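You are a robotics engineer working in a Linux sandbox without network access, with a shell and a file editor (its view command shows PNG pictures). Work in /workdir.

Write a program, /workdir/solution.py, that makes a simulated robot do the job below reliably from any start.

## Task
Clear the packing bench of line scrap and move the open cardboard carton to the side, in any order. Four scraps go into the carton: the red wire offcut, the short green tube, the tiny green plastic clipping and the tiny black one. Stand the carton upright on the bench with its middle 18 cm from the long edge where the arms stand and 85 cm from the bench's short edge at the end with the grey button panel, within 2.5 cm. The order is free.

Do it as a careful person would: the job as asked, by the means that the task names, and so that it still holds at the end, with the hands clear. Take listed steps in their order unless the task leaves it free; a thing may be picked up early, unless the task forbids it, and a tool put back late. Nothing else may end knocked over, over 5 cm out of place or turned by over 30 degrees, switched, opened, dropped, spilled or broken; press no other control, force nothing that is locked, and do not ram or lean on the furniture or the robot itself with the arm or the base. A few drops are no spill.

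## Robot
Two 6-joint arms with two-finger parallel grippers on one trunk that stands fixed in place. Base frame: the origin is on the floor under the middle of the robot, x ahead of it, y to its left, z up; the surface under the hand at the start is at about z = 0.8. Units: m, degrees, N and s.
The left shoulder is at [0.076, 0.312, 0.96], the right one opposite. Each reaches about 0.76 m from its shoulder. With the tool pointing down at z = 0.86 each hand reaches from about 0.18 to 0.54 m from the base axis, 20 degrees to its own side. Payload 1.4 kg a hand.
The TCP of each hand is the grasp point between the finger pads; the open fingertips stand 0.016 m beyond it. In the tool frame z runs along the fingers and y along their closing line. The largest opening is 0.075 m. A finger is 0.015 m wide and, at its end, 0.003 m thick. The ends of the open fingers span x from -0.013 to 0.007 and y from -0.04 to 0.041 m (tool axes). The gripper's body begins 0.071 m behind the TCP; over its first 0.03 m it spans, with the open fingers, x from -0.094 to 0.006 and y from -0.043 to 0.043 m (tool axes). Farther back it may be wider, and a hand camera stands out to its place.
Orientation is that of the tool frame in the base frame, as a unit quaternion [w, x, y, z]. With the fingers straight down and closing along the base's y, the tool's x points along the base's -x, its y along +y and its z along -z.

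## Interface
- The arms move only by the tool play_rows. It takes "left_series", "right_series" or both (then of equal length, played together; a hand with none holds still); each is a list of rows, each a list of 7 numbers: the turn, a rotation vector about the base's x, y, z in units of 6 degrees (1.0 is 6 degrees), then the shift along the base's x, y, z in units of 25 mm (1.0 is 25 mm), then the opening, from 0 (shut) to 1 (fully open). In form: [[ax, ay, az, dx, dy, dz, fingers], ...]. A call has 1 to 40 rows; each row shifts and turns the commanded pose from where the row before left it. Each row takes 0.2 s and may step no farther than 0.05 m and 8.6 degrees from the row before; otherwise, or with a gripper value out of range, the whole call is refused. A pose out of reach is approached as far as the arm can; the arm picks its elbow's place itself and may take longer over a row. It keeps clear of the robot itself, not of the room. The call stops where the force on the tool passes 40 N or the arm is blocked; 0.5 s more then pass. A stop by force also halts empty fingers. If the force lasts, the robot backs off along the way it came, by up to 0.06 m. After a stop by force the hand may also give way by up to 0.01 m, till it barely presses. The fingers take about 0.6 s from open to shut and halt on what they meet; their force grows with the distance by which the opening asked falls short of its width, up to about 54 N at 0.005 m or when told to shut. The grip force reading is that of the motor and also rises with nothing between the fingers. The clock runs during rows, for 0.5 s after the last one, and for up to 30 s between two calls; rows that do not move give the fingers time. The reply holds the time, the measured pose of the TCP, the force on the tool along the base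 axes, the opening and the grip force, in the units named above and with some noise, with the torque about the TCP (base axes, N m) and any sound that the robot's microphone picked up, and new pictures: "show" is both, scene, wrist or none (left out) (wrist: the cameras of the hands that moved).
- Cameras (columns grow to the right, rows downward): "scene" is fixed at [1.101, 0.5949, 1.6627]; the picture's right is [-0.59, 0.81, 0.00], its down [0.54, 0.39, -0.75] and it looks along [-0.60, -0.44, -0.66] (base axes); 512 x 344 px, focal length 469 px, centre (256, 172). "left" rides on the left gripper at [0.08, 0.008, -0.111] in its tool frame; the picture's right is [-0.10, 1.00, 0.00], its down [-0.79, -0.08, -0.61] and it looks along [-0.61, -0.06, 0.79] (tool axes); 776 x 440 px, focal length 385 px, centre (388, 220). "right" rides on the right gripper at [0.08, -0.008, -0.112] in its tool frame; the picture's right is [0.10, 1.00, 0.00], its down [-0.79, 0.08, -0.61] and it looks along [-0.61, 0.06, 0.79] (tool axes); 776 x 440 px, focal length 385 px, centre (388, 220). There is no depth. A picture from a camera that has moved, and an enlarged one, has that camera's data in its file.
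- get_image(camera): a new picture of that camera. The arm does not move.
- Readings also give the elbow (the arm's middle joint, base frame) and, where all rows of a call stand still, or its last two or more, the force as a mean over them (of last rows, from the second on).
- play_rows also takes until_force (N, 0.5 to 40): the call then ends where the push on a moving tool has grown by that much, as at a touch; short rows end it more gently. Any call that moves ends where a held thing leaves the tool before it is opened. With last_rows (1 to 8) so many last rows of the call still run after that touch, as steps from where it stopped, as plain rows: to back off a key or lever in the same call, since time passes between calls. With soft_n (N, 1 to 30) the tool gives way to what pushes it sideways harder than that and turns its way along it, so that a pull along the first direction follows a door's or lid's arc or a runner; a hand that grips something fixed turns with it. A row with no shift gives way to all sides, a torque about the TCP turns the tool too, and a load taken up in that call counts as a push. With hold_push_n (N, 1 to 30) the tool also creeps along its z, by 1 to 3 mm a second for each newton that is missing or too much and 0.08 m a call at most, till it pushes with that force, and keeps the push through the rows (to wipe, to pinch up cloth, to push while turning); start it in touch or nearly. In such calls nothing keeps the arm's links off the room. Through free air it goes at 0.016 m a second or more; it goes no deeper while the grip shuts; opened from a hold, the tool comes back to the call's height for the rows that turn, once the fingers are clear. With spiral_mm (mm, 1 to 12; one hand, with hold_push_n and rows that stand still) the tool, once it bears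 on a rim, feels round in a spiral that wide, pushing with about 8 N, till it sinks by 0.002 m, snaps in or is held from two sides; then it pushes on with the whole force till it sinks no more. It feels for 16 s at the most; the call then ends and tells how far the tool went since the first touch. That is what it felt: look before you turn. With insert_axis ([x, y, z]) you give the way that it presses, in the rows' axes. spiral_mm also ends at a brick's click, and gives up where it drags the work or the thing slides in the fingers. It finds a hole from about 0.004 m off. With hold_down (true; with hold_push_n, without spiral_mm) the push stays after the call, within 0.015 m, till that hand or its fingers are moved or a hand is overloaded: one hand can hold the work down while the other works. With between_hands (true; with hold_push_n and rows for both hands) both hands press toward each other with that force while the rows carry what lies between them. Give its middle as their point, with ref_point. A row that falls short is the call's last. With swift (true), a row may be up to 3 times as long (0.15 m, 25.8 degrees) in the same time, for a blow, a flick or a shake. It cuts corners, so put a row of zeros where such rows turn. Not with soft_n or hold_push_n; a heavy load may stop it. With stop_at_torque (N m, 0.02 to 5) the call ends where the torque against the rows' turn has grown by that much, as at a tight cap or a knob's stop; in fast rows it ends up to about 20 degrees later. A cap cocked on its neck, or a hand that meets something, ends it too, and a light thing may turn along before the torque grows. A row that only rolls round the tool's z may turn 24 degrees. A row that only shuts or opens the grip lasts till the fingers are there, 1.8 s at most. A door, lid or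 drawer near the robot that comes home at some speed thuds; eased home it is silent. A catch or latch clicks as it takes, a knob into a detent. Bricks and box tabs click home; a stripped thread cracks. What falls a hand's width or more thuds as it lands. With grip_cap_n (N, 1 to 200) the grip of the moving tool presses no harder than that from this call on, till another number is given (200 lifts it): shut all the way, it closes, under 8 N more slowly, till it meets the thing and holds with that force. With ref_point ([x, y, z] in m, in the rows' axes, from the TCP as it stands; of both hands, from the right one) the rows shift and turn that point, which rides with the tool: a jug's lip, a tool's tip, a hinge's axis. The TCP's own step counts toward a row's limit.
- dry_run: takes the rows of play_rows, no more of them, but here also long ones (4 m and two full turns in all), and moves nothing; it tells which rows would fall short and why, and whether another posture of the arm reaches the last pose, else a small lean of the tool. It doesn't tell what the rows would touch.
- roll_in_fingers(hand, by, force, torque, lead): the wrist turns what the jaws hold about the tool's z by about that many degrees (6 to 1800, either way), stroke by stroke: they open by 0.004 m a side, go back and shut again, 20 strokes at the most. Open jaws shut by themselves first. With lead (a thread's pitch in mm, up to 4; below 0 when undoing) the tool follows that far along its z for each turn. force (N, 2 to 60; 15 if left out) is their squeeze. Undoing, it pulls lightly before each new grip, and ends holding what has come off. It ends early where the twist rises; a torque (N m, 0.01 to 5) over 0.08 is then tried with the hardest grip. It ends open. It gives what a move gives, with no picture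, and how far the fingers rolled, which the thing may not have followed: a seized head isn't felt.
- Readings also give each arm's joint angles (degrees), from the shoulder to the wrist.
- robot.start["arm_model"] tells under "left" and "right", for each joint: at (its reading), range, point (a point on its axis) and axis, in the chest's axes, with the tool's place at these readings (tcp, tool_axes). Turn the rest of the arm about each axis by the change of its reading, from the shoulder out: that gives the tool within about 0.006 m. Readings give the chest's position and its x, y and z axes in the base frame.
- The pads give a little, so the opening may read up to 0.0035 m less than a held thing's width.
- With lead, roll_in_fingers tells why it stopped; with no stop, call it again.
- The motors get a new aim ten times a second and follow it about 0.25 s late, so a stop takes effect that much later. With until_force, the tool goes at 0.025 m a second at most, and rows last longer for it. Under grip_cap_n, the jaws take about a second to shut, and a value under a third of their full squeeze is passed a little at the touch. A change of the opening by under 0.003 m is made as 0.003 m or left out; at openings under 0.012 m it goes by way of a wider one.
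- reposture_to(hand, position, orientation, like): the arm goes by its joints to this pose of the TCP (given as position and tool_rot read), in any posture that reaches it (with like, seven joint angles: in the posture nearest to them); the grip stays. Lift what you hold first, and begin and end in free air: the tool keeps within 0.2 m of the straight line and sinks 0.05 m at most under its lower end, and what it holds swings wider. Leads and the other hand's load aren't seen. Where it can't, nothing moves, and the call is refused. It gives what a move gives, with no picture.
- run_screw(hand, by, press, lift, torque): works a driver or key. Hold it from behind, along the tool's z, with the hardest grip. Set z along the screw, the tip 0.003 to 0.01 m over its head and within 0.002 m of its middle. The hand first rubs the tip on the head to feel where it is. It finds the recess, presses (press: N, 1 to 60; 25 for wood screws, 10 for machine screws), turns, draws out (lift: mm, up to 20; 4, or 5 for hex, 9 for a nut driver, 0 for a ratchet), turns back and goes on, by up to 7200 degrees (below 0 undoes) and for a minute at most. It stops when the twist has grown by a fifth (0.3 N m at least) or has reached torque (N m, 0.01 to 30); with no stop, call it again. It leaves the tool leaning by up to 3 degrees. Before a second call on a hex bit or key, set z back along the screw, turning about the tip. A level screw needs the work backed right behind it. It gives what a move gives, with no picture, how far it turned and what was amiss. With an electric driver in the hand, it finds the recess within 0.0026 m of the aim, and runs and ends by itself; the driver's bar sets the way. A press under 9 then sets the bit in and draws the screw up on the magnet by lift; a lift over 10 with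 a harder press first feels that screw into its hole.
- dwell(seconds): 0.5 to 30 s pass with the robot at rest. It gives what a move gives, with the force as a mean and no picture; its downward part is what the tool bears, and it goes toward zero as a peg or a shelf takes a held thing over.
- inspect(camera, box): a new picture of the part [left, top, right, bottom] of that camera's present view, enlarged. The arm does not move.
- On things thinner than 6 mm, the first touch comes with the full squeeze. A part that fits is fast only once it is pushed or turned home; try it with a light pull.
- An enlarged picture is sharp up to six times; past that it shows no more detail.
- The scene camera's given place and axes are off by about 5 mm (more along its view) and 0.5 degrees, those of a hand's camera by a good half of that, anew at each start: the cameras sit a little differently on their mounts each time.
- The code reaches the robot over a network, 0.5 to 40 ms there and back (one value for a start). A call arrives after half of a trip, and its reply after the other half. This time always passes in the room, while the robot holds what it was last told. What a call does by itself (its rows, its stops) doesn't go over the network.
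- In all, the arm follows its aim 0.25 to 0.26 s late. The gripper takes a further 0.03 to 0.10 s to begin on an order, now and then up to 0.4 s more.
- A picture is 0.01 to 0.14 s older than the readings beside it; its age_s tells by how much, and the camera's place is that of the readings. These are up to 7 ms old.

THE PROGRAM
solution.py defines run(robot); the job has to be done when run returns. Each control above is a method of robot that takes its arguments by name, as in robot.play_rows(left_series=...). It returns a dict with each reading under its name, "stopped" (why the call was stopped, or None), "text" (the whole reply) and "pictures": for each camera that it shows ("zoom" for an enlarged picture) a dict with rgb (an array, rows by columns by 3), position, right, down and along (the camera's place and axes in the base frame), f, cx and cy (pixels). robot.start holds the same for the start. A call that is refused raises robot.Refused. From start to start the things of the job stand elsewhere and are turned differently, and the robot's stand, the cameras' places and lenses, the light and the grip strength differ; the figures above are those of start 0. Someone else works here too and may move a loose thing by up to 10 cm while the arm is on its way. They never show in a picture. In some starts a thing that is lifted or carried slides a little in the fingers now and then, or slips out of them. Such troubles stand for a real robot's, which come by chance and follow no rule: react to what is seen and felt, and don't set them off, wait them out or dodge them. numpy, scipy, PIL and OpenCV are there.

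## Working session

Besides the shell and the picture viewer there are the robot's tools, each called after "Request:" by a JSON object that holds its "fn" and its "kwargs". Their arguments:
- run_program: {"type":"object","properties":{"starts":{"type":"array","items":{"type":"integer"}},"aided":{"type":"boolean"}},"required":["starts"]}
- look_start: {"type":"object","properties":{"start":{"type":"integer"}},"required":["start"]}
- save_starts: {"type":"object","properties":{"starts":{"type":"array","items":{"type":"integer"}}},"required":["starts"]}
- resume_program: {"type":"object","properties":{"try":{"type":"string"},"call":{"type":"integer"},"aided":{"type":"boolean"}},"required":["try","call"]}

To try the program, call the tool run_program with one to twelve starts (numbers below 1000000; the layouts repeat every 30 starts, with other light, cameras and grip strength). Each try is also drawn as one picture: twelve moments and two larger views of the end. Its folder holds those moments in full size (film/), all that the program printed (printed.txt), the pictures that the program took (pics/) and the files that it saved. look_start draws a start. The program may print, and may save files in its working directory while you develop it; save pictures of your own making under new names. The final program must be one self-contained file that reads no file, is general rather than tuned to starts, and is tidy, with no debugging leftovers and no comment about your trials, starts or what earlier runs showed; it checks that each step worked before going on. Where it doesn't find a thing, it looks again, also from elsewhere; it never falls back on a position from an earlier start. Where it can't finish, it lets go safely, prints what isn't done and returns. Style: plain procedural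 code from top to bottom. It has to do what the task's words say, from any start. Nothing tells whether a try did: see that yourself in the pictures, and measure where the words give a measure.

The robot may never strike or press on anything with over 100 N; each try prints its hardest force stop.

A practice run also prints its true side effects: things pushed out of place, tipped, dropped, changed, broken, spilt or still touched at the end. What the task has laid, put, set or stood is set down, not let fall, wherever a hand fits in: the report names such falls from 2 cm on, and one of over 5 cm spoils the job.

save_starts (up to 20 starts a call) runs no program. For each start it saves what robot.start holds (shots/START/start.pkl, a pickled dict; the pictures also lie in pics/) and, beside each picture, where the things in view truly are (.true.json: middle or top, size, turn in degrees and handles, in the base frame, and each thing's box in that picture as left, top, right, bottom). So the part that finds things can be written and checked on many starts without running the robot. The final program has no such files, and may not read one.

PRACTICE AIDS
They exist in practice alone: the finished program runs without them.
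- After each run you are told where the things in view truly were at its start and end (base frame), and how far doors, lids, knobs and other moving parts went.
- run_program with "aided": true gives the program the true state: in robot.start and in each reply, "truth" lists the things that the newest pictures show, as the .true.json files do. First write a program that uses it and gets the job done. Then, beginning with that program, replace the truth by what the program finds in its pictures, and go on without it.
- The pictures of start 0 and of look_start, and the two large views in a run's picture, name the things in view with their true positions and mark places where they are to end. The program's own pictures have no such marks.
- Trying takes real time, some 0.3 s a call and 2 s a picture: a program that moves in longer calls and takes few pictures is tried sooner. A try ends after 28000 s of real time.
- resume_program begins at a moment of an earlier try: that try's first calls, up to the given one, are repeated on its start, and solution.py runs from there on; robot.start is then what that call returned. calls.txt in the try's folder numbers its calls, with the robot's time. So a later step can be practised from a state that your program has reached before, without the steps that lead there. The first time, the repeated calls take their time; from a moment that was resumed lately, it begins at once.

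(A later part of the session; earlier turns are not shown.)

```bash
cd /workdir && wc -l src/*.py && cat src/a_head.py src/b_kin.py src/c_move.py src/d_view.py
```

```text
   52 src/a_head.py
  146 src/b_kin.py
   62 src/c_move.py
  149 src/d_view.py
   39 src/e_bench.py
   92 src/f_scrap.py
   64 src/g_carton.py
  192 src/h_plan.py
  143 src/i_look.py
  194 src/j_act.py
 1133 total
"""Put four scraps into the open carton and stand the carton at its place on the bench.

Lengths are in metres and angles in degrees, in the robot's base frame.
"""
import itertools

import cv2
import numpy as np
from scipy import ndimage
from scipy.spatial import KDTree
from scipy.spatial.transform import Rotation

BENCH_Z = 0.8
FROM_LONG_EDGE = 0.18
FROM_SHORT_EDGE = 0.85
TOLERANCE = 0.025
WORK_AREA = np.array([0.5, 0.0]), np.array([0.3, 0.85])

CARTON_HALF = np.array([0.116, 0.157])
RIM_Z = BENCH_Z + 0.18
# The carton's foot, the hem of its folded-down flaps and its rim: how far out from the rim, how high.
OUTLINE = np.array([[-0.004, BENCH_Z], [0.016, RIM_Z - 0.1], [0.0, RIM_Z]])

SCRAPS = {
    "red wire": {"colour": "red", "length": 0.123},
    "green clipping": {"colour": "green", "length": 0.025},
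    "green tube": {"colour": "green", "length": 0.08},
    "black clipping": {"colour": "black", "length": 0.025},
}

FULL_OPENING = 0.075
PINCH_OPENING = 0.042
RELEASE_OPENING = 0.026
TRAVEL_Z = RIM_Z + 0.08
HAND_MIDDLE = np.array([-0.03, 0, -0.11])
CAMERA_AT = np.array([0.08, 0, -0.111])
CLEAR_SIGHT = np.array([-0.326, 0, 0.946])
DOWN = np.diag([-1.0, 1.0, -1.0])
JOINTS = [0, 1, 3, 4, 5, 6]
OUTWARD = {"left": 1, "right": -1}

JOINT_MARGIN = 4
LEAST_ELBOW_BEND = 18
LEAST_GAP = 0.008
CARTON_GRIP = 20
SCRAP_GRIP = 35

# Raised poses (swing, reach, lean, spin, tilt) from which a hand sees its side of the bench.
PARKED = (40, 0.2, 26, 0, 0)
SURVEY = [(-35, 0.22, 26, 0, 0), (-25, 0.36, 26, -50, 10), (0, 0.26, 26, -40, -15), (5, 0.18, 26, 0, 0),
          (-15, 0.34, 24, 60, -10), (-10, 0.36, 24, 105, 10), (20, 0.4, 26, 80, 0), (45, 0.46, 32, 60, -10),
          (45, 0.46, 30, 10, 0), (55, 0.45, 30, -50, 10), (45, 0.4, 26, -105, -10), (45, 0.3, 26, -45, -10), PARKED]

# ---------------------------------------------------------------- geometry

def turn(axis, degrees):
    """Rotation matrix about "x", "y" or "z"; a stack of them for an array of angles."""
    return Rotation.from_euler(axis, degrees, degrees=True).as_matrix()


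def from_vector(degrees):
    return Rotation.from_rotvec(degrees, degrees=True).as_matrix()


def to_vector(matrix):
    return Rotation.from_matrix(matrix).as_rotvec(degrees=True)


def heading(vector):
    return np.degrees(np.arctan2(vector[..., 1], vector[..., 0]))


def direction(degrees):
    angle = np.radians(degrees)
    return np.stack([np.cos(angle), np.sin(angle)], axis=-1)


def wrap(degrees, period=360):
    return (degrees + period / 2) % period - period / 2


def grid(*axes):
    return np.array(list(itertools.product(*axes)), float)


def attitude(yaw, lean, tilt=0.0):
    """Tool axes: fingers down, leaning toward the heading yaw, their closing line tilted."""
    return turn("z", yaw) @ turn("y", -lean) @ turn("x", tilt) @ DOWN


# ---------------------------------------------------------------- arm model

def make_arm(start, side):
    model = start["arm_model"][side]
    chest = np.array(start["chest position"])
    axes = np.array(model["axis"])[JOINTS]
    points = np.array(model["point"])[JOINTS] + chest
    tcp = np.array(model["tcp"]) + chest
    tool = Rotation.from_matrix(np.array(model["tool_axes"]).T).as_matrix()
    wrist = points[5] + axes[5] * ((points[4] - points[5]) @ axes[5])
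    arm = {
        "side": side,
        "axes": axes / np.linalg.norm(axes, axis=1, keepdims=True),
        "points": points,
        "home": np.array(model["at"])[JOINTS],
        "range": np.array(model["range"], float)[JOINTS],
        "tcp": tcp,
        "tool": tool,
        "wrist": (wrist - tcp) @ tool,
        "links": np.linalg.norm(np.diff([*points[1:4], wrist], axis=0), axis=1),
        "offsets": np.zeros(6),
        "sag": np.zeros(6),
        "mount": np.zeros(6),
        "opening": FULL_OPENING,
        "reading": start,
    }
    arm["command"] = read_pose(arm, start)
    arm["ahead"] = arm["home"] * [0, 1, 1, 1, 1, 0]
    arm["ahead_levers"] = levers(arm, arm["ahead"])
    arm["home_angles"] = link_angles(arm, tcp, tool)
    nudged = [link_angles(arm, *forward(arm, arm["home"] + step)[:2]) for step in np.eye(6)]
    arm["signs"] = np.sign(np.diag(nudged - arm["home_angles"]))
    arm["range"][2, 0] = arm["home"][2] - arm["home_angles"][2] + LEAST_ELBOW_BEND
    return arm


def forward(arm, joints):
    """Position and axes of the tool, and each joint's axis as a point and a direction."""
    rotation, shift, hinges = np.eye(3), np.zeros(3), []
    steps = from_vector(arm["axes"] * (joints - arm["home"])[:, None])
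    for step, point, axis in zip(steps, arm["points"], arm["axes"]):
        hinges.append([rotation @ point + shift, rotation @ axis])
        rotation = rotation @ step
        shift = hinges[-1][0] - rotation @ point
    return rotation @ arm["tcp"] + shift, rotation @ arm["tool"], np.array(hinges)


def levers(arm, joints):
    """The lever of the hand's weight about each joint."""
    position, axes, hinges = forward(arm, joints)
    return np.cross(hinges[:, 1], position + axes @ HAND_MIDDLE - hinges[:, 0])[:, 2]


def link_angles(arm, position, axes):
    """The six angles between the links at a tool pose or a stack of them; nan out of reach."""
    base, shoulder = arm["points"][:2]
    upper, fore, hand = arm["links"]
    wrist = position + axes @ arm["wrist"] - base
    swing = heading(wrist)
    local = np.swapaxes(turn("z", swing), -1, -2) @ axes
    pitch = np.arctan2(local[..., 0, 2], -local[..., 2, 2])
    out = np.hypot(wrist[..., 0], wrist[..., 1]) - np.linalg.norm((shoulder - base)[:2]) - hand * np.sin(pitch)
    up = wrist[..., 2] + base[2] - shoulder[2] + hand * np.cos(pitch)
    with np.errstate(invalid="ignore"):
        bend = np.arccos((out ** 2 + up ** 2 - upper ** 2 - fore ** 2) / (2 * upper * fore))
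    rise = np.arctan2(up, out) + np.arctan2(fore * np.sin(bend), upper + fore * np.cos(bend))
    nose = np.cos(pitch)[..., None] * local[..., 0, :] + np.sin(pitch)[..., None] * local[..., 2, :]
    spin = np.arctan2(nose[..., 1], -nose[..., 0])
    sideways = np.arcsin(local[..., 1, 2])
    return np.degrees(np.stack([np.radians(swing), rise, bend, pitch - rise + bend, sideways, spin], axis=-1))


def anchor(arm):
    """How far the joint offsets alone would move the TCP straight ahead, where its reading holds."""
    return forward(arm, arm["ahead"] + arm["offsets"])[0] - forward(arm, arm["ahead"])[0]


def inverse(arm, position, axes):
    """Joint readings that bring the tool truly to a pose or a stack of them."""
    angles = link_angles(arm, position + anchor(arm), axes)
    return arm["home"] + arm["signs"] * (angles - arm["home_angles"]) - arm["offsets"]


def joint_room(arm, joints):
    """Degrees left to the nearest joint limit; negative out of reach."""
    low, high = arm["range"].T
    room = np.minimum(joints - low, high - joints) - np.abs(arm["offsets"])
    return np.nan_to_num(room, nan=-90).min(axis=-1)


def read_pose(arm, reading):
    w, x, y, z = reading[arm["side"] + "_tool_rot"]
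    return np.array(reading[arm["side"] + "_position"]), Rotation.from_quat([x, y, z, w]).as_matrix()


def read_joints(arm, reading):
    return np.array(reading[arm["side"] + "_joint angles"])[JOINTS]


def true_pose(arm, reading=None):
    """The tool's pose as read, corrected for the joints' offsets and sag."""
    reading = reading or arm["reading"]
    joints = read_joints(arm, reading)
    sag = arm["sag"] * (arm["ahead_levers"] - levers(arm, joints))
    position, axes, _ = forward(arm, joints + arm["offsets"] + sag)
    rounding = read_pose(arm, reading)[0] - forward(arm, joints)[0]
    return position + rounding - anchor(arm), axes



# ---------------------------------------------------------------- moving

def send(robot, arm, steps, **options):
    """Play steps (turn in degrees, shift in metres). True where the arm has followed them to the end."""
    steps = np.array(steps, float)
    rows = np.c_[steps[:, :3] / 6, steps[:, 3:] / 0.025, np.full(len(steps), arm["opening"] / FULL_OPENING)]
    for first in range(0, len(rows), 40):
        arm["reading"] = robot.play_rows(**{arm["side"] + "_series": rows[first:first + 40].tolist()}, **options)
        for step in steps[first:first + 40]:
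            arm["command"] = arm["command"][0] + step[3:], from_vector(step[:3]) @ arm["command"][1]
        reached = read_pose(arm, arm["reading"])
        lag = np.linalg.norm(reached[0] - arm["command"][0])
        if arm["reading"]["stopped"] or "out of reach" in arm["reading"]["text"] or lag > 0.04:
            arm["command"] = reached
            return False
    return True


def move(robot, arm, goals, speed=0.04, **options):
    """Run through joint goals, at most speed metres a row, and ease to rest. True where the arm got there."""
    steps = [np.zeros(6)]
    position, axes = arm["command"]
    joints = read_joints(arm, arm["reading"])
    for goal in (goal for goal in goals if np.isfinite(goal).all()):
        way = [forward(arm, between)[:2] for between in np.linspace(joints, goal, 9)]
        shifts = [np.linalg.norm(b[0] - a[0]) / speed for a, b in zip(way, way[1:])]
        turns = [np.linalg.norm(to_vector(b[1] @ a[1].T)) / min(7.5, 400 * speed) for a, b in zip(way, way[1:])]
        for between in np.linspace(joints, goal, int(8 * max(shifts + turns)) + 2)[1:]:
            next_position, next_axes, _ = forward(arm, between)
            step = np.r_[to_vector(next_axes @ axes.T), next_position - position]
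            parts = int(max(np.linalg.norm(step[:3]) / 8.4, np.linalg.norm(step[3:]) / 0.048)) + 1
            steps += [step / parts] * parts
            position, axes = next_position, next_axes
        joints = goal
    return send(robot, arm, steps[1:-1] + [share * steps[-1] for share in (0.55, 0.3, 0.15, 0)], **options)


def settle(robot, arm, place):
    """Work off what the joints' friction leaves between the TCP and a place, seen from above."""
    for _ in range(3):
        miss = place - true_pose(arm)[0][:2]
        if np.linalg.norm(miss) < 0.003 or not send(robot, arm, [np.r_[0, 0, 0, np.clip(miss, -0.008, 0.008), 0]]):
            return


def set_fingers(robot, arm, opening, **options):
    arm["opening"] = opening
    send(robot, arm, np.zeros((4, 6)), **options)


def is_holding(arm):
    return arm["opening"] == 0 and arm["reading"][arm["side"] + "_gripper_width"] > 0.002


def raised(arm, swing, reach, lean, spin=0.0, tilt=0.0):
    """A pose above the carton's rim, or a stack of them; the angles count toward the arm's own side."""
    sign = OUTWARD[arm["side"]]
    place = arm["points"][0, :2] + np.expand_dims(reach, -1) * direction(sign * swing)
    axes = attitude(sign * swing, lean, sign * tilt) @ turn("z", -sign * spin)
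    return np.insert(place, 2, TRAVEL_Z, axis=-1), axes

# ---------------------------------------------------------------- cameras

def make_view(picture):
    axes = np.array([picture["right"], picture["down"], picture["along"]]).T
    return {
        "rgb": picture["rgb"],
        "position": np.array(picture["position"]),
        "axes": Rotation.from_matrix(axes).as_matrix(),
        "f": picture["f"],
        "centre": np.array([picture["cx"], picture["cy"]]) - 0.5,
        "blind": np.zeros(picture["rgb"].shape[:2], bool),
    }


def project(view, points):
    """Pixels and depths of points."""
    local = (points - view["position"]) @ view["axes"]
    depth = local[..., 2]
    return view["f"] * local[..., :2] / np.maximum(depth, 1e-3)[..., None] + view["centre"], depth


def rays(view, pixels):
    """Unit rays through pixels, in the camera's own axes."""
    local = np.c_[(pixels - view["centre"]) / view["f"], np.ones(len(pixels))]
    return local / np.linalg.norm(local, axis=1, keepdims=True)


def outline_mask(view, points):
    """The pixels covered by the convex body round the points."""
    mask = np.zeros(view["blind"].shape, np.uint8)
    pixels, depth = project(view, points)
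    if depth.min() < 0.01:
        shares = np.linspace(0, 1, 20)[:, None, None, None]
        pixels, depth = project(view, (points + shares * (points[:, None] - points)).reshape(-1, 3))
    if (depth >= 0.01).sum() > 2:
        corners = np.round(pixels[depth >= 0.01] * 16).astype(np.int32)
        cv2.fillConvexPoly(mask, cv2.convexHull(corners), 1, shift=4)
    return mask > 0


def hand_parts(opening, margin):
    """Corners of the two fingers and of the gripper's body in the tool frame."""
    parts = []
    for sign in (1, -1):
        across = sign * (opening / 2 + np.array([[-margin, 0.004 + margin], [-margin, 0.024 + margin]]))
        parts.append(np.r_[grid([-0.007, 0.007 + margin], across[0], [0.016 + margin]),
                           grid([-0.094, 0.007 + margin], across[1], [-0.056])])
    half = max(0.05, opening / 2 + 0.024) + margin
    return parts + [grid([-0.094, 0.008 + margin], [-half, half], [-0.09, -0.056 + margin])]


def camera_pose(arm, reading):
    """Where the hand's camera truly was at a reading."""
    view = make_view(reading["pictures"][arm["side"]])
    read_position, read_axes, _ = forward(arm, read_joints(arm, reading))
    position, axes = true_pose(arm, reading)
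    on_tool = (view["position"] - read_pose(arm, reading)[0]) @ read_axes + arm["mount"][:3]
    return position + axes @ on_tool, axes @ read_axes.T @ view["axes"] @ from_vector(arm["mount"][3:])


def hand_view(arm, reading, margin=0.003):
    view = make_view(reading["pictures"][arm["side"]])
    view["position"], view["axes"] = camera_pose(arm, reading)
    position, axes = true_pose(arm, reading)
    for part in hand_parts(reading[arm["side"] + "_gripper_width"], margin):
        view["blind"] |= outline_mask(view, position + part @ axes.T)
    return view


def scene_view(arms, picture):
    view = make_view(picture)
    cube = grid([-0.05, 0.05], [-0.05, 0.05], [-0.05, 0.05])
    for arm in arms:
        position, axes, hinges = forward(arm, read_joints(arm, arm["reading"]))
        chain = [*hinges[:4, 0], position + axes @ arm["wrist"], position + axes @ HAND_MIDDLE]
        parts = [np.r_[one + cube, two + cube] for one, two in zip(chain, chain[1:])]
        parts += [position + part @ axes.T for part in hand_parts(arm["opening"], 0.012)]
        for part in parts:
            view["blind"] |= outline_mask(view, part)
    return view


def top_view(view, middle, half, scale, height):
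    """The picture redrawn as a plan of a level plane: colours, what is seen, each pixel's place."""
    xs, ys = (np.arange(m - h, m + h, scale) for m, h in zip(middle, np.broadcast_to(half, 2)))
    places = np.stack([*np.meshgrid(xs, ys, indexing="ij"), np.full((len(xs), len(ys)), height)], axis=-1)
    pixels, depth = project(view, places)
    pixels = np.clip(pixels, -9, 9999).astype(np.float32)
    colours = cv2.remap(view["rgb"], pixels, None, cv2.INTER_LINEAR, borderMode=cv2.BORDER_REPLICATE)
    seen = cv2.remap(np.uint8(~view["blind"]), pixels, None, cv2.INTER_NEAREST) > 0
    return colours, seen & (depth > 0.02), places[..., :2]


# ---------------------------------------------------------------- calibration

def match_features(views):
    """For the spots that two pictures share: both pictures' numbers and both pixels."""
    sift = cv2.SIFT_create(1500, contrastThreshold=0.015, enable_precise_upscale=True)
    features = []
    for view in views:
        grey = cv2.cvtColor(view["rgb"], cv2.COLOR_RGB2GRAY)
        spots, looks = sift.detectAndCompute(grey, np.uint8(~view["blind"]) * 255)
        features.append((np.array([spot.pt for spot in spots]), looks))
    matches = []
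    for i, j in itertools.combinations(range(len(views)), 2):
        if min(len(features[i][0]), len(features[j][0])) < 2:
            continue
        best = {}
        for first, second in cv2.BFMatcher().knnMatch(features[i][1], features[j][1], k=2):
            if first.distance < min(0.75 * second.distance, best.get(first.trainIdx, (np.inf,))[0]):
                best[first.trainIdx] = first.distance, first.queryIdx
        matches += [[i, j, *features[i][0][a], *features[j][0][b]] for b, (_, a) in best.items()]
    matches = np.array(matches).reshape(-1, 6)
    return matches[np.linalg.norm(matches[:, 2:4] - matches[:, 4:], axis=1) > 15]


def calibrate(arm, readings):
    """Fit the joints' offsets and sag and the camera's seat so that rays to one spot meet.

    Returns how many matched spots the fit explains to within a pixel.
    """
    views = [hand_view(arm, reading, margin=0.008) for reading in readings]
    matches = match_features(views)
    one, two = matches[:, :2].T.astype(int)
    rays_one, rays_two = rays(views[0], matches[:, 2:4]), rays(views[0], matches[:, 4:])
    spread = np.array([0.4, 0.4, 0.5, 3, 3, 3] + [0, 3, 3, 3, 2, 0] + [0.003] * 3 + [0.25] * 3)

    def misses(guess):
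        arm["offsets"], arm["sag"], arm["mount"] = np.split(guess * spread, 3)
        positions, axes = map(np.array, zip(*[camera_pose(arm, reading) for reading in readings]))
        a = np.einsum("nij,nj->ni", axes[one], rays_one)
        b = np.einsum("nij,nj->ni", axes[two], rays_two)
        baseline = positions[two] - positions[one]
        normal_a, normal_b = np.cross(baseline, a), np.cross(baseline, b)
        size = np.sqrt((normal_a ** 2).sum(axis=1) + (normal_b ** 2).sum(axis=1) + 1e-12)
        return views[0]["f"] * (normal_a * b).sum(axis=1) / size

    pair = one * len(views) + two
    guess, identity = np.zeros(len(spread)), np.eye(len(spread))
    for width in (30, 20, 12, 8, 5, 3, 2, 1.5, 1.5, 1.5):
        miss = misses(guess)
        slopes = np.array([misses(guess + 0.01 * step) - miss for step in identity]).T / 0.01
        trust = 1 / (1 + (miss / width) ** 2) ** 2
        weight = trust / width ** 2 / (1 + np.bincount(pair, trust)[pair] / 15)
        normal = slopes.T @ (slopes * weight[:, None]) + identity
        guess -= np.linalg.solve(normal, slopes.T @ (weight * miss) + guess)
    return int((np.abs(misses(guess)) < 1).sum())
```

```bash
cd /workdir && cat src/e_bench.py src/f_scrap.py src/g_carton.py
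```

```text
# ---------------------------------------------------------------- finding the bench's edges

def edge_strength(views, middle, half, scale):
    """A plan of how sharply the colour changes along x and along y, as the pictures agree on it."""
    total, count = 0.0, 0.0
    for view in views:
        colours, seen, places = top_view(view, middle, half, scale, BENCH_Z)
        light = np.log(cv2.GaussianBlur(colours.astype(np.float32), (0, 0), 1) + 12)
        along_x, along_y = (np.linalg.norm(slope, axis=-1) for slope in np.gradient(light, axis=(0, 1)))
        sharp = np.maximum(np.stack([along_x - along_y, along_y - along_x]), 0)
        distance = np.linalg.norm(places - view["position"][:2], axis=-1)
        weight = ndimage.binary_erosion(seen, iterations=3) / (1 + (distance / 0.3) ** 4)
        total = total + weight * sharp / (sharp + 0.04)
        count = count + weight
    return total, count


def find_goal(views):
    """The carton's place and the bench's heading, from the corner at the button panel's end; or None."""
    middle, half, scale = np.array([0.47, -0.76]), np.array([0.3, 0.44]), 0.002
    total, count = edge_strength(views, middle, half, scale)

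    def best_line(across, origin, angles, offsets, stretch):
        lines = grid(angles, offsets)
        normal, course = direction(lines[:, 0] + 90 * across), direction(lines[:, 0] + 90 * (1 - across))
        feet = origin + lines[:, 1:] * normal
        cells = ((feet[:, None] + stretch[:, None] * course[:, None] - middle + half) / scale).T
        strength, seen = (ndimage.map_coordinates(plan, cells, order=1).mean(axis=0) for plan in (total[across], count))
        score = strength / (seen + 0.2)
        return lines[score.argmax(), 0], feet[score.argmax()], score.max()

    angle, foot, long_score = best_line(0, np.array([0.35, -0.6]), np.arange(-8, 8, 0.2),
                                        np.arange(-0.14, 0.14, 0.001), np.linspace(-0.27, 0.27, 80))
    _, corner, short_score = best_line(1, foot, [angle], np.arange(-0.55, -0.2, 0.001), np.linspace(0.01, 0.2, 60))
    if long_score < 0.3 or short_score < 0.15:
        return None
    return corner + FROM_LONG_EDGE * direction(angle) + FROM_SHORT_EDGE * direction(angle + 90), angle

# ---------------------------------------------------------------- finding the scraps

def colour_masks(colours):
    """Red, green and black pixels of a plan, and those as plain as their surroundings."""
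    light = np.log(cv2.GaussianBlur(colours, (0, 0), 0.8) + 12.0)
    ground = cv2.medianBlur(cv2.resize(colours, None, fx=0.5, fy=0.5, interpolation=cv2.INTER_AREA), 25)
    red, green, blue = np.moveaxis(light - np.log(cv2.resize(ground, colours.shape[1::-1]) + 12.0), -1, 0)
    masks = {
        "red": red - green > 0.35,
        "green": (green - red > 0.3) & ((green - blue > 0.05) | (light[..., 1] - light[..., 2] > 0.1)),
        "black": (np.maximum(red, green) < -0.45) & (np.abs(red - green) < 0.35),
    }
    plain = (np.abs(green + 0.08) < 0.26) & (np.abs(red - green) < 0.12) & (np.abs(blue - green) < 0.15)
    return masks, plain


def principal_axis(points):
    return np.linalg.eigh(np.cov(points.T))[1][:, 1]


def likeness(colour, length, thickness, plainness):
    """The weight of a sighting. Much on the bench is black, so a black blob has to match closely."""
    if colour != "black":
        return plainness
    return plainness ** 10 * np.exp(-((length - 0.0255) / 0.006) ** 2 - ((thickness - 0.0108) / 0.003) ** 2)


def spot_scraps(view, middle, half):
    """The scraps that a picture shows whole: grasp point, heading and what else lies near each."""
    colours, seen, places = top_view(view, middle, half, 0.001, BENCH_Z + 0.004)
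    seen &= np.linalg.norm(places - view["position"][:2], axis=-1) < 2.2 * (view["position"][2] - BENCH_Z)
    masks, plain = colour_masks(colours)
    vivid = ndimage.binary_dilation(masks["red"] | masks["green"], iterations=3)
    found = []
    for colour, mask in masks.items():
        labels, _ = ndimage.label(mask & seen, np.ones((3, 3)))
        for number, box in enumerate(ndimage.find_objects(labels), 1):
            box = tuple(slice(max(0, part.start - 45), part.stop + 45) for part in box)
            blob = labels[box] == number
            if not 120 < blob.sum() < 3000:
                continue
            gap = ndimage.distance_transform_edt(~blob)
            ring = (gap > 4) & (gap < 10) & seen[box]
            if not seen[box][gap < 2.5].all() or ring.sum() < 50:
                continue
            plainness = (plain[box] | vivid[box])[ring].mean()
            points = places[box][blob]
            along = points @ principal_axis(points)
            length = np.ptp(along)
            thickness = blob.sum() * 1e-6 / length
            core = points[np.abs(along - (along.min() + along.max()) / 2) < 0.02]
            for name, kind in SCRAPS.items():
                if kind["colour"] == colour and 0.75 * kind["length"] < length < kind["length"] + 0.016 \
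                        and 0.005 < thickness < 0.018 and plainness > 0.7:
                    found.append({"name": name, "at": core.mean(axis=0), "heading": heading(principal_axis(core)),
                                  "weight": likeness(colour, length, thickness, plainness),
                                  "clutter": places[box][seen[box] & ~plain[box] & (gap > 7)][::8]})
    return found


def agree_on(sightings, name):
    """The scrap of that name where most pictures show it, or None."""
    own = [sighting for sighting in sightings if sighting["name"] == name]
    groups = [[other for other in own if np.linalg.norm(other["at"] - one["at"]) < 0.02] for one in own]
    group = max(groups, key=lambda group: sum(one["weight"] for one in group), default=[])
    weights = [one["weight"] for one in group]
    if sum(weights) < 0.8:
        return None
    return {
        "name": name,
        "at": np.average([one["at"] for one in group], axis=0, weights=weights),
        "heading": heading(np.average([direction(2 * one["heading"]) for one in group], axis=0, weights=weights)) / 2,
        "clutter": np.concatenate([one["clutter"] for one in group]),
    }


def sight_close(view, scrap):
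    """Where a close picture shows the part of a scrap round its expected grasp point; or None."""
    kind = SCRAPS[scrap["name"]]
    colours, seen, places = top_view(view, scrap["at"], 0.07, 0.001, BENCH_Z + 0.004)
    labels, count = ndimage.label(colour_masks(colours)[0][kind["colour"]] & seen, np.ones((3, 3)))
    course = direction(scrap["heading"])
    parts = []
    for number in range(1, count + 1):
        points = places[labels == number]
        if kind["length"] > 0.04:
            points = points[np.abs((points - scrap["at"]) @ course) < 0.018]
        if 120 < len(points) < 700:
            parts.append({"at": points.mean(axis=0), "heading": heading(principal_axis(points))})
    near = [part for part in parts if np.linalg.norm(part["at"] - scrap["at"]) < 0.025]
    return min(near, key=lambda part: np.linalg.norm(part["at"] - scrap["at"]), default=None)


# ---------------------------------------------------------------- finding the carton

def brownness(view):
    """How much like cardboard each pixel is, from 0 to 1; nan where the robot hides the room."""
    red, _, blue = np.moveaxis(cv2.GaussianBlur(view["rgb"].astype(np.float32), (0, 0), 0.7), -1, 0)
    brown = np.clip((red - blue) / (red + blue + 10) / 0.16, 0, 1)
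    return np.where(view["blind"], np.nan, brown)


def shows_cardboard(view, place):
    """Whether the surface round a place at the bench's height is cardboard."""
    pixels, _ = project(view, np.r_[place, BENCH_Z] + grid(*[np.linspace(-0.03, 0.03, 13)] * 2, [0]))
    samples = ndimage.map_coordinates(brownness(view), pixels.T[::-1], order=0, cval=np.nan)
    return (samples > 0.7).sum() > (samples <= 0.7).sum()


def outline_contrast(view, brown, poses, step):
    """For carton poses (x, y, yaw): by how much each side is browner inside its outline than outside."""
    outs, heights = OUTLINE.T
    shifts = step * np.array([-1, -0.6, -0.2, 0.2, 0.6, 1])
    sides = []
    for side in range(4):
        normal, course = direction(poses[:, 2] + 90 * side), direction(poses[:, 2] + 90 * side + 90)
        depth, half = np.roll(CARTON_HALF, side)
        beside = ((view["position"][:2] - poses[:, :2]) * normal).sum(axis=1, keepdims=True) - depth
        ring = ((outs - beside) / (view["position"][2] - heights)).argmax(axis=1)
        across = (depth + outs[ring, None] + shifts)[:, None, :, None] * normal[:, None, None]
        along = np.linspace(-0.85, 0.85, 10)[:, None, None] * half * course[:, None, None]
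        places = poses[:, None, None, :2] + across + along
        points = np.concatenate([places, np.broadcast_to(heights[ring, None, None, None], places[..., :1].shape)], -1)
        pixels, distance = project(view, points)
        samples = ndimage.map_coordinates(brown, pixels.T[::-1], order=1, cval=np.nan).T
        samples[distance < 0.02] = np.nan
        sides.append(np.nan_to_num(samples[..., :3].mean(axis=-1) - samples[..., 3:].mean(axis=-1)).mean(axis=1))
    return np.array(sides).T


def fit_carton(views, guess, span, turn_span=21):
    """The carton's pose within span of a guess, or None unless two adjoining sides show clearly."""
    browns = [brownness(view) for view in views]

    def contrast(poses, step):
        return np.array([outline_contrast(view, brown, poses, 1.5 * step + 0.004) for view, brown in zip(views, browns)])

    pose = guess
    for reach, step, turn_reach in ((span, 0.02, turn_span), (0.024, 0.008, 8), (0.009, 0.003, 3), (0.003, 0.001, 1)):
        shifts = [step * np.arange(-count, count + 1) for count in np.round(np.broadcast_to(reach, 2) / step)]
        poses = pose + grid(*shifts, np.linspace(-turn_reach, turn_reach, max(7, 2 * turn_reach // 7 + 1)))
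        batches = np.array_split(poses, len(poses) // 1000 + 1)
        scores = np.concatenate([contrast(batch, step).sum(axis=(0, 2)) for batch in batches])
        pose = poses[(scores - np.linalg.norm(poses[:, :2] - guess[:2], axis=1)).argmax()]
    sides = contrast(pose[None], step).max(axis=(0, 1))
    return pose if min(sides[::2].max(), sides[1::2].max()) > 0.25 else None


def without_carton(view, carton):
    """The view with the carton's walls blotted out; its floor stays."""
    corners = grid([-1, 1], [-1, 1])
    foot, hem, rim = (np.insert(from_carton_frame(corners * (CARTON_HALF + out + 0.003), carton), 2, height, axis=1)
                      for out, height in OUTLINE)
    walls = outline_mask(view, np.r_[foot, hem, rim]) & ~(outline_mask(view, foot) & outline_mask(view, rim))
    return {**view, "blind": view["blind"] | walls}
```

```bash
cd /workdir && cat src/h_plan.py src/i_look.py
```

```text
# ---------------------------------------------------------------- planning

def shortfall(value, wanted):
    return np.maximum(1 - value / wanted, 0) ** 2


def in_carton_frame(points, carton):
    return (points[..., :2] - carton[:2]) @ turn("z", carton[2])[:2, :2]


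def from_carton_frame(points, carton):
    return points @ turn("z", -carton[2])[:2, :2] + carton[:2]


def carton_gap(points, carton):
    """How far points lie outside the carton's rim, seen from above; negative inside it."""
    beyond = np.abs(in_carton_frame(points, carton)) - CARTON_HALF
    return np.linalg.norm(np.maximum(beyond, 0), axis=-1) + np.minimum(beyond.max(axis=-1), 0)


def hand_balls(opening):
    """Balls (x, y, z, radius; tool frame) that fill the fingers, the gripper and its camera."""
    lines = [([-0.044, 0, -0.11, 0.036], [-0.044, 0, -0.166, 0.04]), ([0.02, 0, -0.12, 0.012], [*CAMERA_AT, 0.022])]
    for sign in (1, -1):
        tip = [0, sign * (opening / 2 + 0.002), 0.008, 0.009]
        lines += [(tip, [x, sign * (opening / 2 + 0.01), -0.055, 0.014]) for x in (-0.004, -0.082)]
        lines += [([-0.075, sign * 0.028, -0.085, 0.024], [-0.012, sign * 0.028, -0.085, 0.024])]
    return np.concatenate([np.linspace(start, end, 3) for start, end in lines])


def clearance(arm, positions, axes, balls, carton):
    """The least gap between the carton's walls and the balls, wrist and forearm, at a stack of poses."""
    swing, rise, bend, nod = link_angles(arm, positions, axes).T[:4]

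    def pointing(elevation):
        level, up = direction(elevation).T
        return np.c_[level[:, None] * direction(swing), up]

    wrist = positions + axes @ arm["wrist"]
    knuckle = wrist + arm["links"][2] * pointing(nod + rise - bend + 90)
    links = [wrist + length * pointing(nod + rise - bend) for length in (0.04, 0.075)]
    links += [knuckle - length * pointing(rise - bend) for length in (0, 0.05, 0.1, 0.15)]
    centres = np.concatenate([positions + np.einsum("nij,bj->bni", axes, balls[:, :3]), links])
    radii = np.r_[balls[:, 3], 0.03, 0.03, 0.045, 0.04, 0.035, 0.035]
    beside = np.maximum(np.abs(carton_gap(centres, carton) - 0.004) - 0.012, 0)
    return (np.hypot(beside, np.maximum(centres[..., 2] - RIM_Z, 0)) - radii[:, None]).min(axis=0)


def ways_up(arm, positions, axes, margin=JOINT_MARGIN):
    """From a stack of poses straight up to the travel height, leaning out and drawing in as the reach demands.

    Returns positions, axes and joints, by step and pose; the joints are nan where they are out of reach.
    """
    outward = np.insert(direction(heading(positions - arm["points"][0])), 2, 0, axis=-1)
    give = np.zeros((len(positions), 1))
    steps = []
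    for heights in np.linspace(positions[:, 2], TRAVEL_Z, 7):
        places, turned, joints = positions.copy(), axes.copy(), np.zeros((len(positions), 6))
        short = np.arange(len(positions))
        for _ in range(7):
            places[short] = np.c_[positions[short, :2], heights[short]] - 0.0015 * give[short] * outward[short]
            turned[short] = from_vector(give[short] * np.cross(outward[short], [0, 0, 1])) @ axes[short]
            joints[short] = inverse(arm, places[short], turned[short])
            short = short[joint_room(arm, joints[short]) < margin]
            if len(short) == 0:
                break
            give[short] += 3
        joints[short] = np.nan
        steps.append((places, turned, joints))
    return [np.array(part) for part in zip(*steps)]


def best_way(arm, positions, axes, costs, balls, carton):
    """Of the poses, the cheapest that the hand can come down to past the carton's walls; or None."""
    room = joint_room(arm, inverse(arm, positions, axes))
    able = (room > JOINT_MARGIN) & (clearance(arm, positions, axes, balls, carton) > LEAST_GAP)
    if not able.any():
        return None
    positions, axes = positions[able], axes[able]
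    places, turned, joints = ways_up(arm, positions, axes)
    gaps = np.min([clearance(arm, *step, balls, carton) for step in zip(places, turned)], axis=0)
    costs = costs[able] + 8 * shortfall(gaps, 0.035) + 3 * shortfall(room[able], 20)
    costs = np.where((gaps > LEAST_GAP) & np.isfinite(joints).all(axis=(0, 2)), costs, np.inf)
    best = costs.argmin()
    if np.isinf(costs[best]):
        return None
    return {"position": positions[best], "axes": axes[best], "way": joints[:, best], "cost": costs[best]}


def tip_drop(axes, opening):
    """How far the lowest fingertip lies below the TCP."""
    tips = grid([-0.005, 0.006], [-opening / 2 - 0.003, opening / 2 + 0.003], [0.016])
    return -(axes[..., 2, :] @ tips.T).min(axis=-1)


def plan_grasp(arm, scrap, carton):
    """The way down to a scrap, with the fingers on either side of it and off whatever lies near."""
    length = SCRAPS[scrap["name"]]["length"]
    twists = [-15, 0, 15, 90] if length < 0.04 else np.arange(-40, 41, 10)
    flip, twist, lean, tilt = grid([0, 180], twists, np.arange(0, 46, 5), np.arange(-25, 26, 5)).T
    axes = attitude(scrap["heading"] + flip + twist, lean, tilt)
    positions = np.insert(scrap["at"] - 0.012 * axes[:, :2, 2], 2, BENCH_Z + tip_drop(axes, PINCH_OPENING), axis=1)
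    costs = np.where(twist == 90, 2.5, (twist / 20) ** 2) + ((lean - 12) / 18) ** 2 + (tilt / 11) ** 2
    if len(scrap["clutter"]):
        clutter = KDTree(scrap["clutter"])
        tip = (PINCH_OPENING / 2 + 0.004) * axes[:, :2, 1]
        end = length / 2 * direction(scrap["heading"] + twist)
        costs += 5 * shortfall(clutter.query(scrap["at"] + [tip, -tip])[0].min(axis=0), 0.018)
        costs += 3 * shortfall(clutter.query(scrap["at"] + [end, -end])[0].min(axis=0), 0.025) * np.abs(twist) / 20
    return best_way(arm, positions, axes, costs, hand_balls(PINCH_OPENING), carton)


def plan_drop(arm, held, carton, taken):
    """The way down to a free spot on the carton's floor; held is the scrap's two ends in the tool frame."""
    swing = heading(carton - arm["points"][0])
    x, y, spin, lean, tilt = grid(np.linspace(-0.03, 0.06, 4), np.linspace(-0.1, 0.1, 9), np.arange(-100, 101, 20),
                                  [5, 15, 25, 35], [-15, 0, 15]).T
    axes = attitude(swing + spin, lean, tilt)
    ends = -(axes[:, 2] @ held.T)
    heights = BENCH_Z + 0.004 + np.maximum(tip_drop(axes, 0.01), ends.max(axis=1) + 0.004)
    spots = np.c_[x, y]
    costs = (np.ptp(ends, axis=1) / 0.018) ** 2 + ((lean - 15) / 25) ** 2 + (tilt / 20) ** 2
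    for line in taken:
        costs += 3 * shortfall(KDTree(line).query(spots)[0], 0.055)
    balls = np.r_[hand_balls(RELEASE_OPENING), np.c_[held, [0.012, 0.012]]]
    return best_way(arm, np.c_[from_carton_frame(spots, carton), heights], axes, costs, balls, carton)


def scrap_line(scrap):
    """Points along a scrap from end to end."""
    half = SCRAPS[scrap["name"]]["length"] / 2 * direction(scrap["heading"])
    return np.linspace(scrap["at"] - half, scrap["at"] + half, 7)


def held_ends(scrap, axes):
    """The scrap's ends in the tool frame, once fingers with these axes have shut on it and turned it square."""
    half = SCRAPS[scrap["name"]]["length"] / 2 * np.r_[direction(heading(axes[:, 1]) + 90), 0]
    return np.array([half, -half]) @ axes + [0, 0, 0.012]


def plan_slide(arm, carton, target):
    """The ways down to the carton's wall, along the bench and up again; or None."""
    poses = np.linspace(carton, target, 6)
    plans = []
    for side, along, flip, lean in grid(range(4), [-0.07, -0.04, 0.04, 0.07], [-90, 90], [10, 20, 30, 40]):
        spot = np.array([np.roll(CARTON_HALF, int(side))[0], along]) @ turn("z", -90 * side)[:2, :2]
        positions = np.array([np.r_[from_carton_frame(spot, pose), RIM_Z - 0.018] for pose in poses])
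        axes = attitude(poses[:, 2] + 90 * side + flip, lean)
        slide = inverse(arm, positions, axes)
        room = joint_room(arm, np.r_[slide, inverse(arm, positions + [0, 0, 0.04], axes)]).min()
        if room > JOINT_MARGIN and OUTWARD[arm["side"]] * direction(carton[2] + 90 * side)[1] > 0.6:
            ways = ways_up(arm, positions[[0, -1]], axes[[0, -1]])[2]
            cost = (lean / 25) ** 2 + (along / 0.07) ** 2 + 3 * shortfall(room, 20)
            if np.isfinite(ways).all():
                plans.append({"arm": arm, "way": ways[:, 0], "slide": slide, "places": positions[:, :2], "cost": cost})
    return min(plans, key=lambda plan: plan["cost"], default=None)


def choose_place(arm, world, scraps):
    """Where the carton should stand for this arm to pick these scraps up and to reach its floor."""
    carton, goal = world["carton"], world["goal"]
    lying = np.concatenate([scrap_line(scrap) for scrap in world["scraps"].values()])
    inward, leftward = direction(world["heading"]), direction(world["heading"] + 90)
    places = [np.r_[goal[:2] + a * inward + b * leftward, goal[2]]
              for a, b in grid([0, -0.04, -0.08], np.arange(-0.05, 0.41, 0.05))]

    def cost(place):
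        total = 2 * np.linalg.norm(place[:2] - goal[:2]) + 1.5 * (np.linalg.norm(place[:2] - goal[:2]) > 0.02)
        if place is not carton:
            swept = np.min([carton_gap(lying, pose) for pose in np.linspace(carton, place, 8)], axis=0)
            total += 1.5 + 20 * (swept < np.minimum(carton_gap(lying, carton) - 0.005, 0.025)).any()
            total += shortfall((place[:2] - goal[:2]) @ inward + FROM_LONG_EDGE, 0.2) * 4
        for scrap in scraps:
            grasp = plan_grasp(arm, scrap, place)
            drop = grasp and plan_drop(arm, held_ends(scrap, grasp["axes"]), place, [])
            total += grasp["cost"] + drop["cost"] if drop else 40
        return total

    near = [place for place in places if np.linalg.norm(place[:2] - arm["points"][0, :2]) < 0.58]
    return min([carton] + near, key=cost)


def plan_look(arm, point, spin):
    """Joints of a raised pose from which the hand's camera has a point in clear view."""
    positions, axes = raised(arm, *grid(np.arange(-45, 61, 5), np.arange(0.18, 0.53, 0.02), np.arange(5, 41, 5)).T, spin)
    joints = inverse(arm, positions, axes)
    sight = np.einsum("ni,nij->nj", point - positions, axes) - CAMERA_AT
    distance = np.linalg.norm(sight, axis=1)
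    miss = np.linalg.norm(sight / distance[:, None] - CLEAR_SIGHT, axis=1)
    return joints[((miss / 0.12) ** 2 + distance / 0.1 + 1000 * (joint_room(arm, joints) < 8)).argmin()]


# ---------------------------------------------------------------- looking

def lift_clear(robot, arm):
    """Bring the hand straight up to the travel height. True where it is there."""
    for _ in range(3):
        position, axes = true_pose(arm)
        if position[2] > TRAVEL_Z - 0.025:
            return True
        margin = min(JOINT_MARGIN, joint_room(arm, read_joints(arm, arm["reading"])) - 1)
        move(robot, arm, ways_up(arm, position[None], axes[None], margin)[2][1:, 0], speed=0.025)
    return False


def park(robot, arm):
    parked = inverse(arm, *raised(arm, *PARKED))
    if np.abs(read_joints(arm, arm["reading"]) - parked).max() < 8:
        return True
    return lift_clear(robot, arm) and move(robot, arm, [parked])


def make_ready(robot, arms, arm):
    """Raise this arm's hand, and take the other arm out of its way. True where both worked."""
    return lift_clear(robot, arm) and all(park(robot, other) for other in arms if other is not arm)


def take_pictures(robot, arms, arm, goals):
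    """The readings, each with the hand's picture, at these joint goals."""
    readings = []
    if make_ready(robot, arms, arm):
        arm["opening"] = 0.0
        for goal in goals:
            if move(robot, arm, [goal], show="wrist"):
                readings.append(arm["reading"])
    return readings


def survey(robot, arms, arm):
    """Look over this arm's side of the bench, and calibrate the arm by what it sees. Returns the views."""
    readings = []
    for swing in (0, 6):
        goals = [inverse(arm, *raised(arm, pose[0] + swing, *pose[1:])) for pose in SURVEY]
        readings += take_pictures(robot, arms, arm, goals)
        if len(readings) > 1 and calibrate(arm, readings) > 100:
            break
    return [hand_view(arm, reading) for reading in readings]


def look_at(robot, arms, arm, point, spins):
    goals = [plan_look(arm, np.r_[point, BENCH_Z], spin) for spin in spins]
    return [hand_view(arm, reading) for reading in take_pictures(robot, arms, arm, goals)]


def look_from_above(robot, arms, world):
    view = scene_view(arms, robot.get_image(camera="scene")["pictures"]["scene"])
    view["position"][:2] += world["scene_shift"]
    return view


def nearest_arm(arms, point):
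    return min(arms, key=lambda arm: np.linalg.norm(point[:2] - arm["points"][0, :2]))


def measure_carton(robot, arms, arm, world):
    """Update the carton's pose from new pictures. False where it isn't found."""
    for spins, span in (((35, -35), 0.14), ((70, 0, -70), 0.3)):
        front = world["carton"][:2] - 0.06 * direction(heading(world["carton"] - arm["points"][0]))
        views = look_at(robot, arms, arm, front, spins) + [look_from_above(robot, arms, world)]
        pose = fit_carton(views, world["carton"], span)
        if pose is not None:
            world["carton"] = pose
            return True
    return False


def same_pose(one, other):
    return (np.abs(one - other) < [0.015, 0.015, 5]).all()


def note_scraps(world, views, names, middle, half):
    """Enter the named scraps that the views show, as lying on the bench or as packed."""
    sightings = [one for view in views for one in spot_scraps(without_carton(view, world["carton"]), middle, half)]
    edge = world["goal"][:2] @ direction(world["heading"]) - FROM_LONG_EDGE
    sightings = [one for one in sightings if one["at"] @ direction(world["heading"]) > edge]
    for name in names:
        scrap = agree_on(sightings, name)
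        if scrap and carton_gap(scrap["at"], world["carton"]) < -0.005:
            world["packed"][name] = in_carton_frame(scrap_line(scrap), world["carton"])
        elif scrap:
            world["scraps"][name] = scrap


def note_glimpse(world, views, name):
    """Enter a scrap as packed where a part of it shows on the carton's floor, away from others of its colour."""
    carton, colour = world["carton"], SCRAPS[name]["colour"]
    for view in views:
        colours, seen, places = top_view(without_carton(view, carton), carton[:2], 0.2, 0.001, BENCH_Z + 0.008)
        on_floor = ndimage.binary_erosion(seen & (carton_gap(places, carton) < -0.01), iterations=3)
        spots = in_carton_frame(places[colour_masks(colours)[0][colour] & on_floor], carton)
        for other, line in world["packed"].items():
            if SCRAPS[other]["colour"] == colour:
                spots = spots[KDTree(line).query(spots)[0] > 0.03]
        if len(spots) > 100:
            world["packed"][name] = spots
            return


def search_scrap(robot, arms, world, name):
    """Look for a scrap round its last place, then in the carton, then all over the bench."""
    world["scraps"].pop(name, None)
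    spots = [world["last_seen"].get(name), world["carton"][:2]]
    views = []
    for spot in (spot for spot in spots if spot is not None):
        views += look_at(robot, arms, nearest_arm(arms, spot), spot, (90, 30, -30, -90))
        note_scraps(world, views, [name], spot, 0.25)
        if name in world["scraps"] or name in world["packed"]:
            return
    views += [view for arm in arms for view in survey(robot, arms, arm)]
    note_scraps(world, views, [name], *WORK_AREA)
    if name not in world["scraps"] and name not in world["packed"]:
        note_glimpse(world, views, name)


def map_bench(robot, arms):
    """Find the carton, its goal and the scraps. Returns None where the carton or the bench's corner isn't seen."""
    views = []
    for _ in range(2):
        views += [view for arm in arms for view in survey(robot, arms, arm)]
        goal = find_goal(views)
        carton = fit_carton(views, np.array([0.53, 0, 0]), (0.2, 0.36), turn_span=84)
        if goal is not None and carton is not None:
            break
    else:
        return None
    place, bench_heading = goal
    world = {"carton": carton, "heading": bench_heading, "scene_shift": np.zeros(2), "scraps": {}, "packed": {},
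             "goal": np.r_[place, carton[2] + wrap(bench_heading - carton[2], 90)], "last_seen": {}}
    from_above = fit_carton([look_from_above(robot, arms, world)], carton, 0.02)
    if from_above is not None:
        world["scene_shift"] = (carton - from_above)[:2]
    note_scraps(world, views, SCRAPS, *WORK_AREA)
    return world
```

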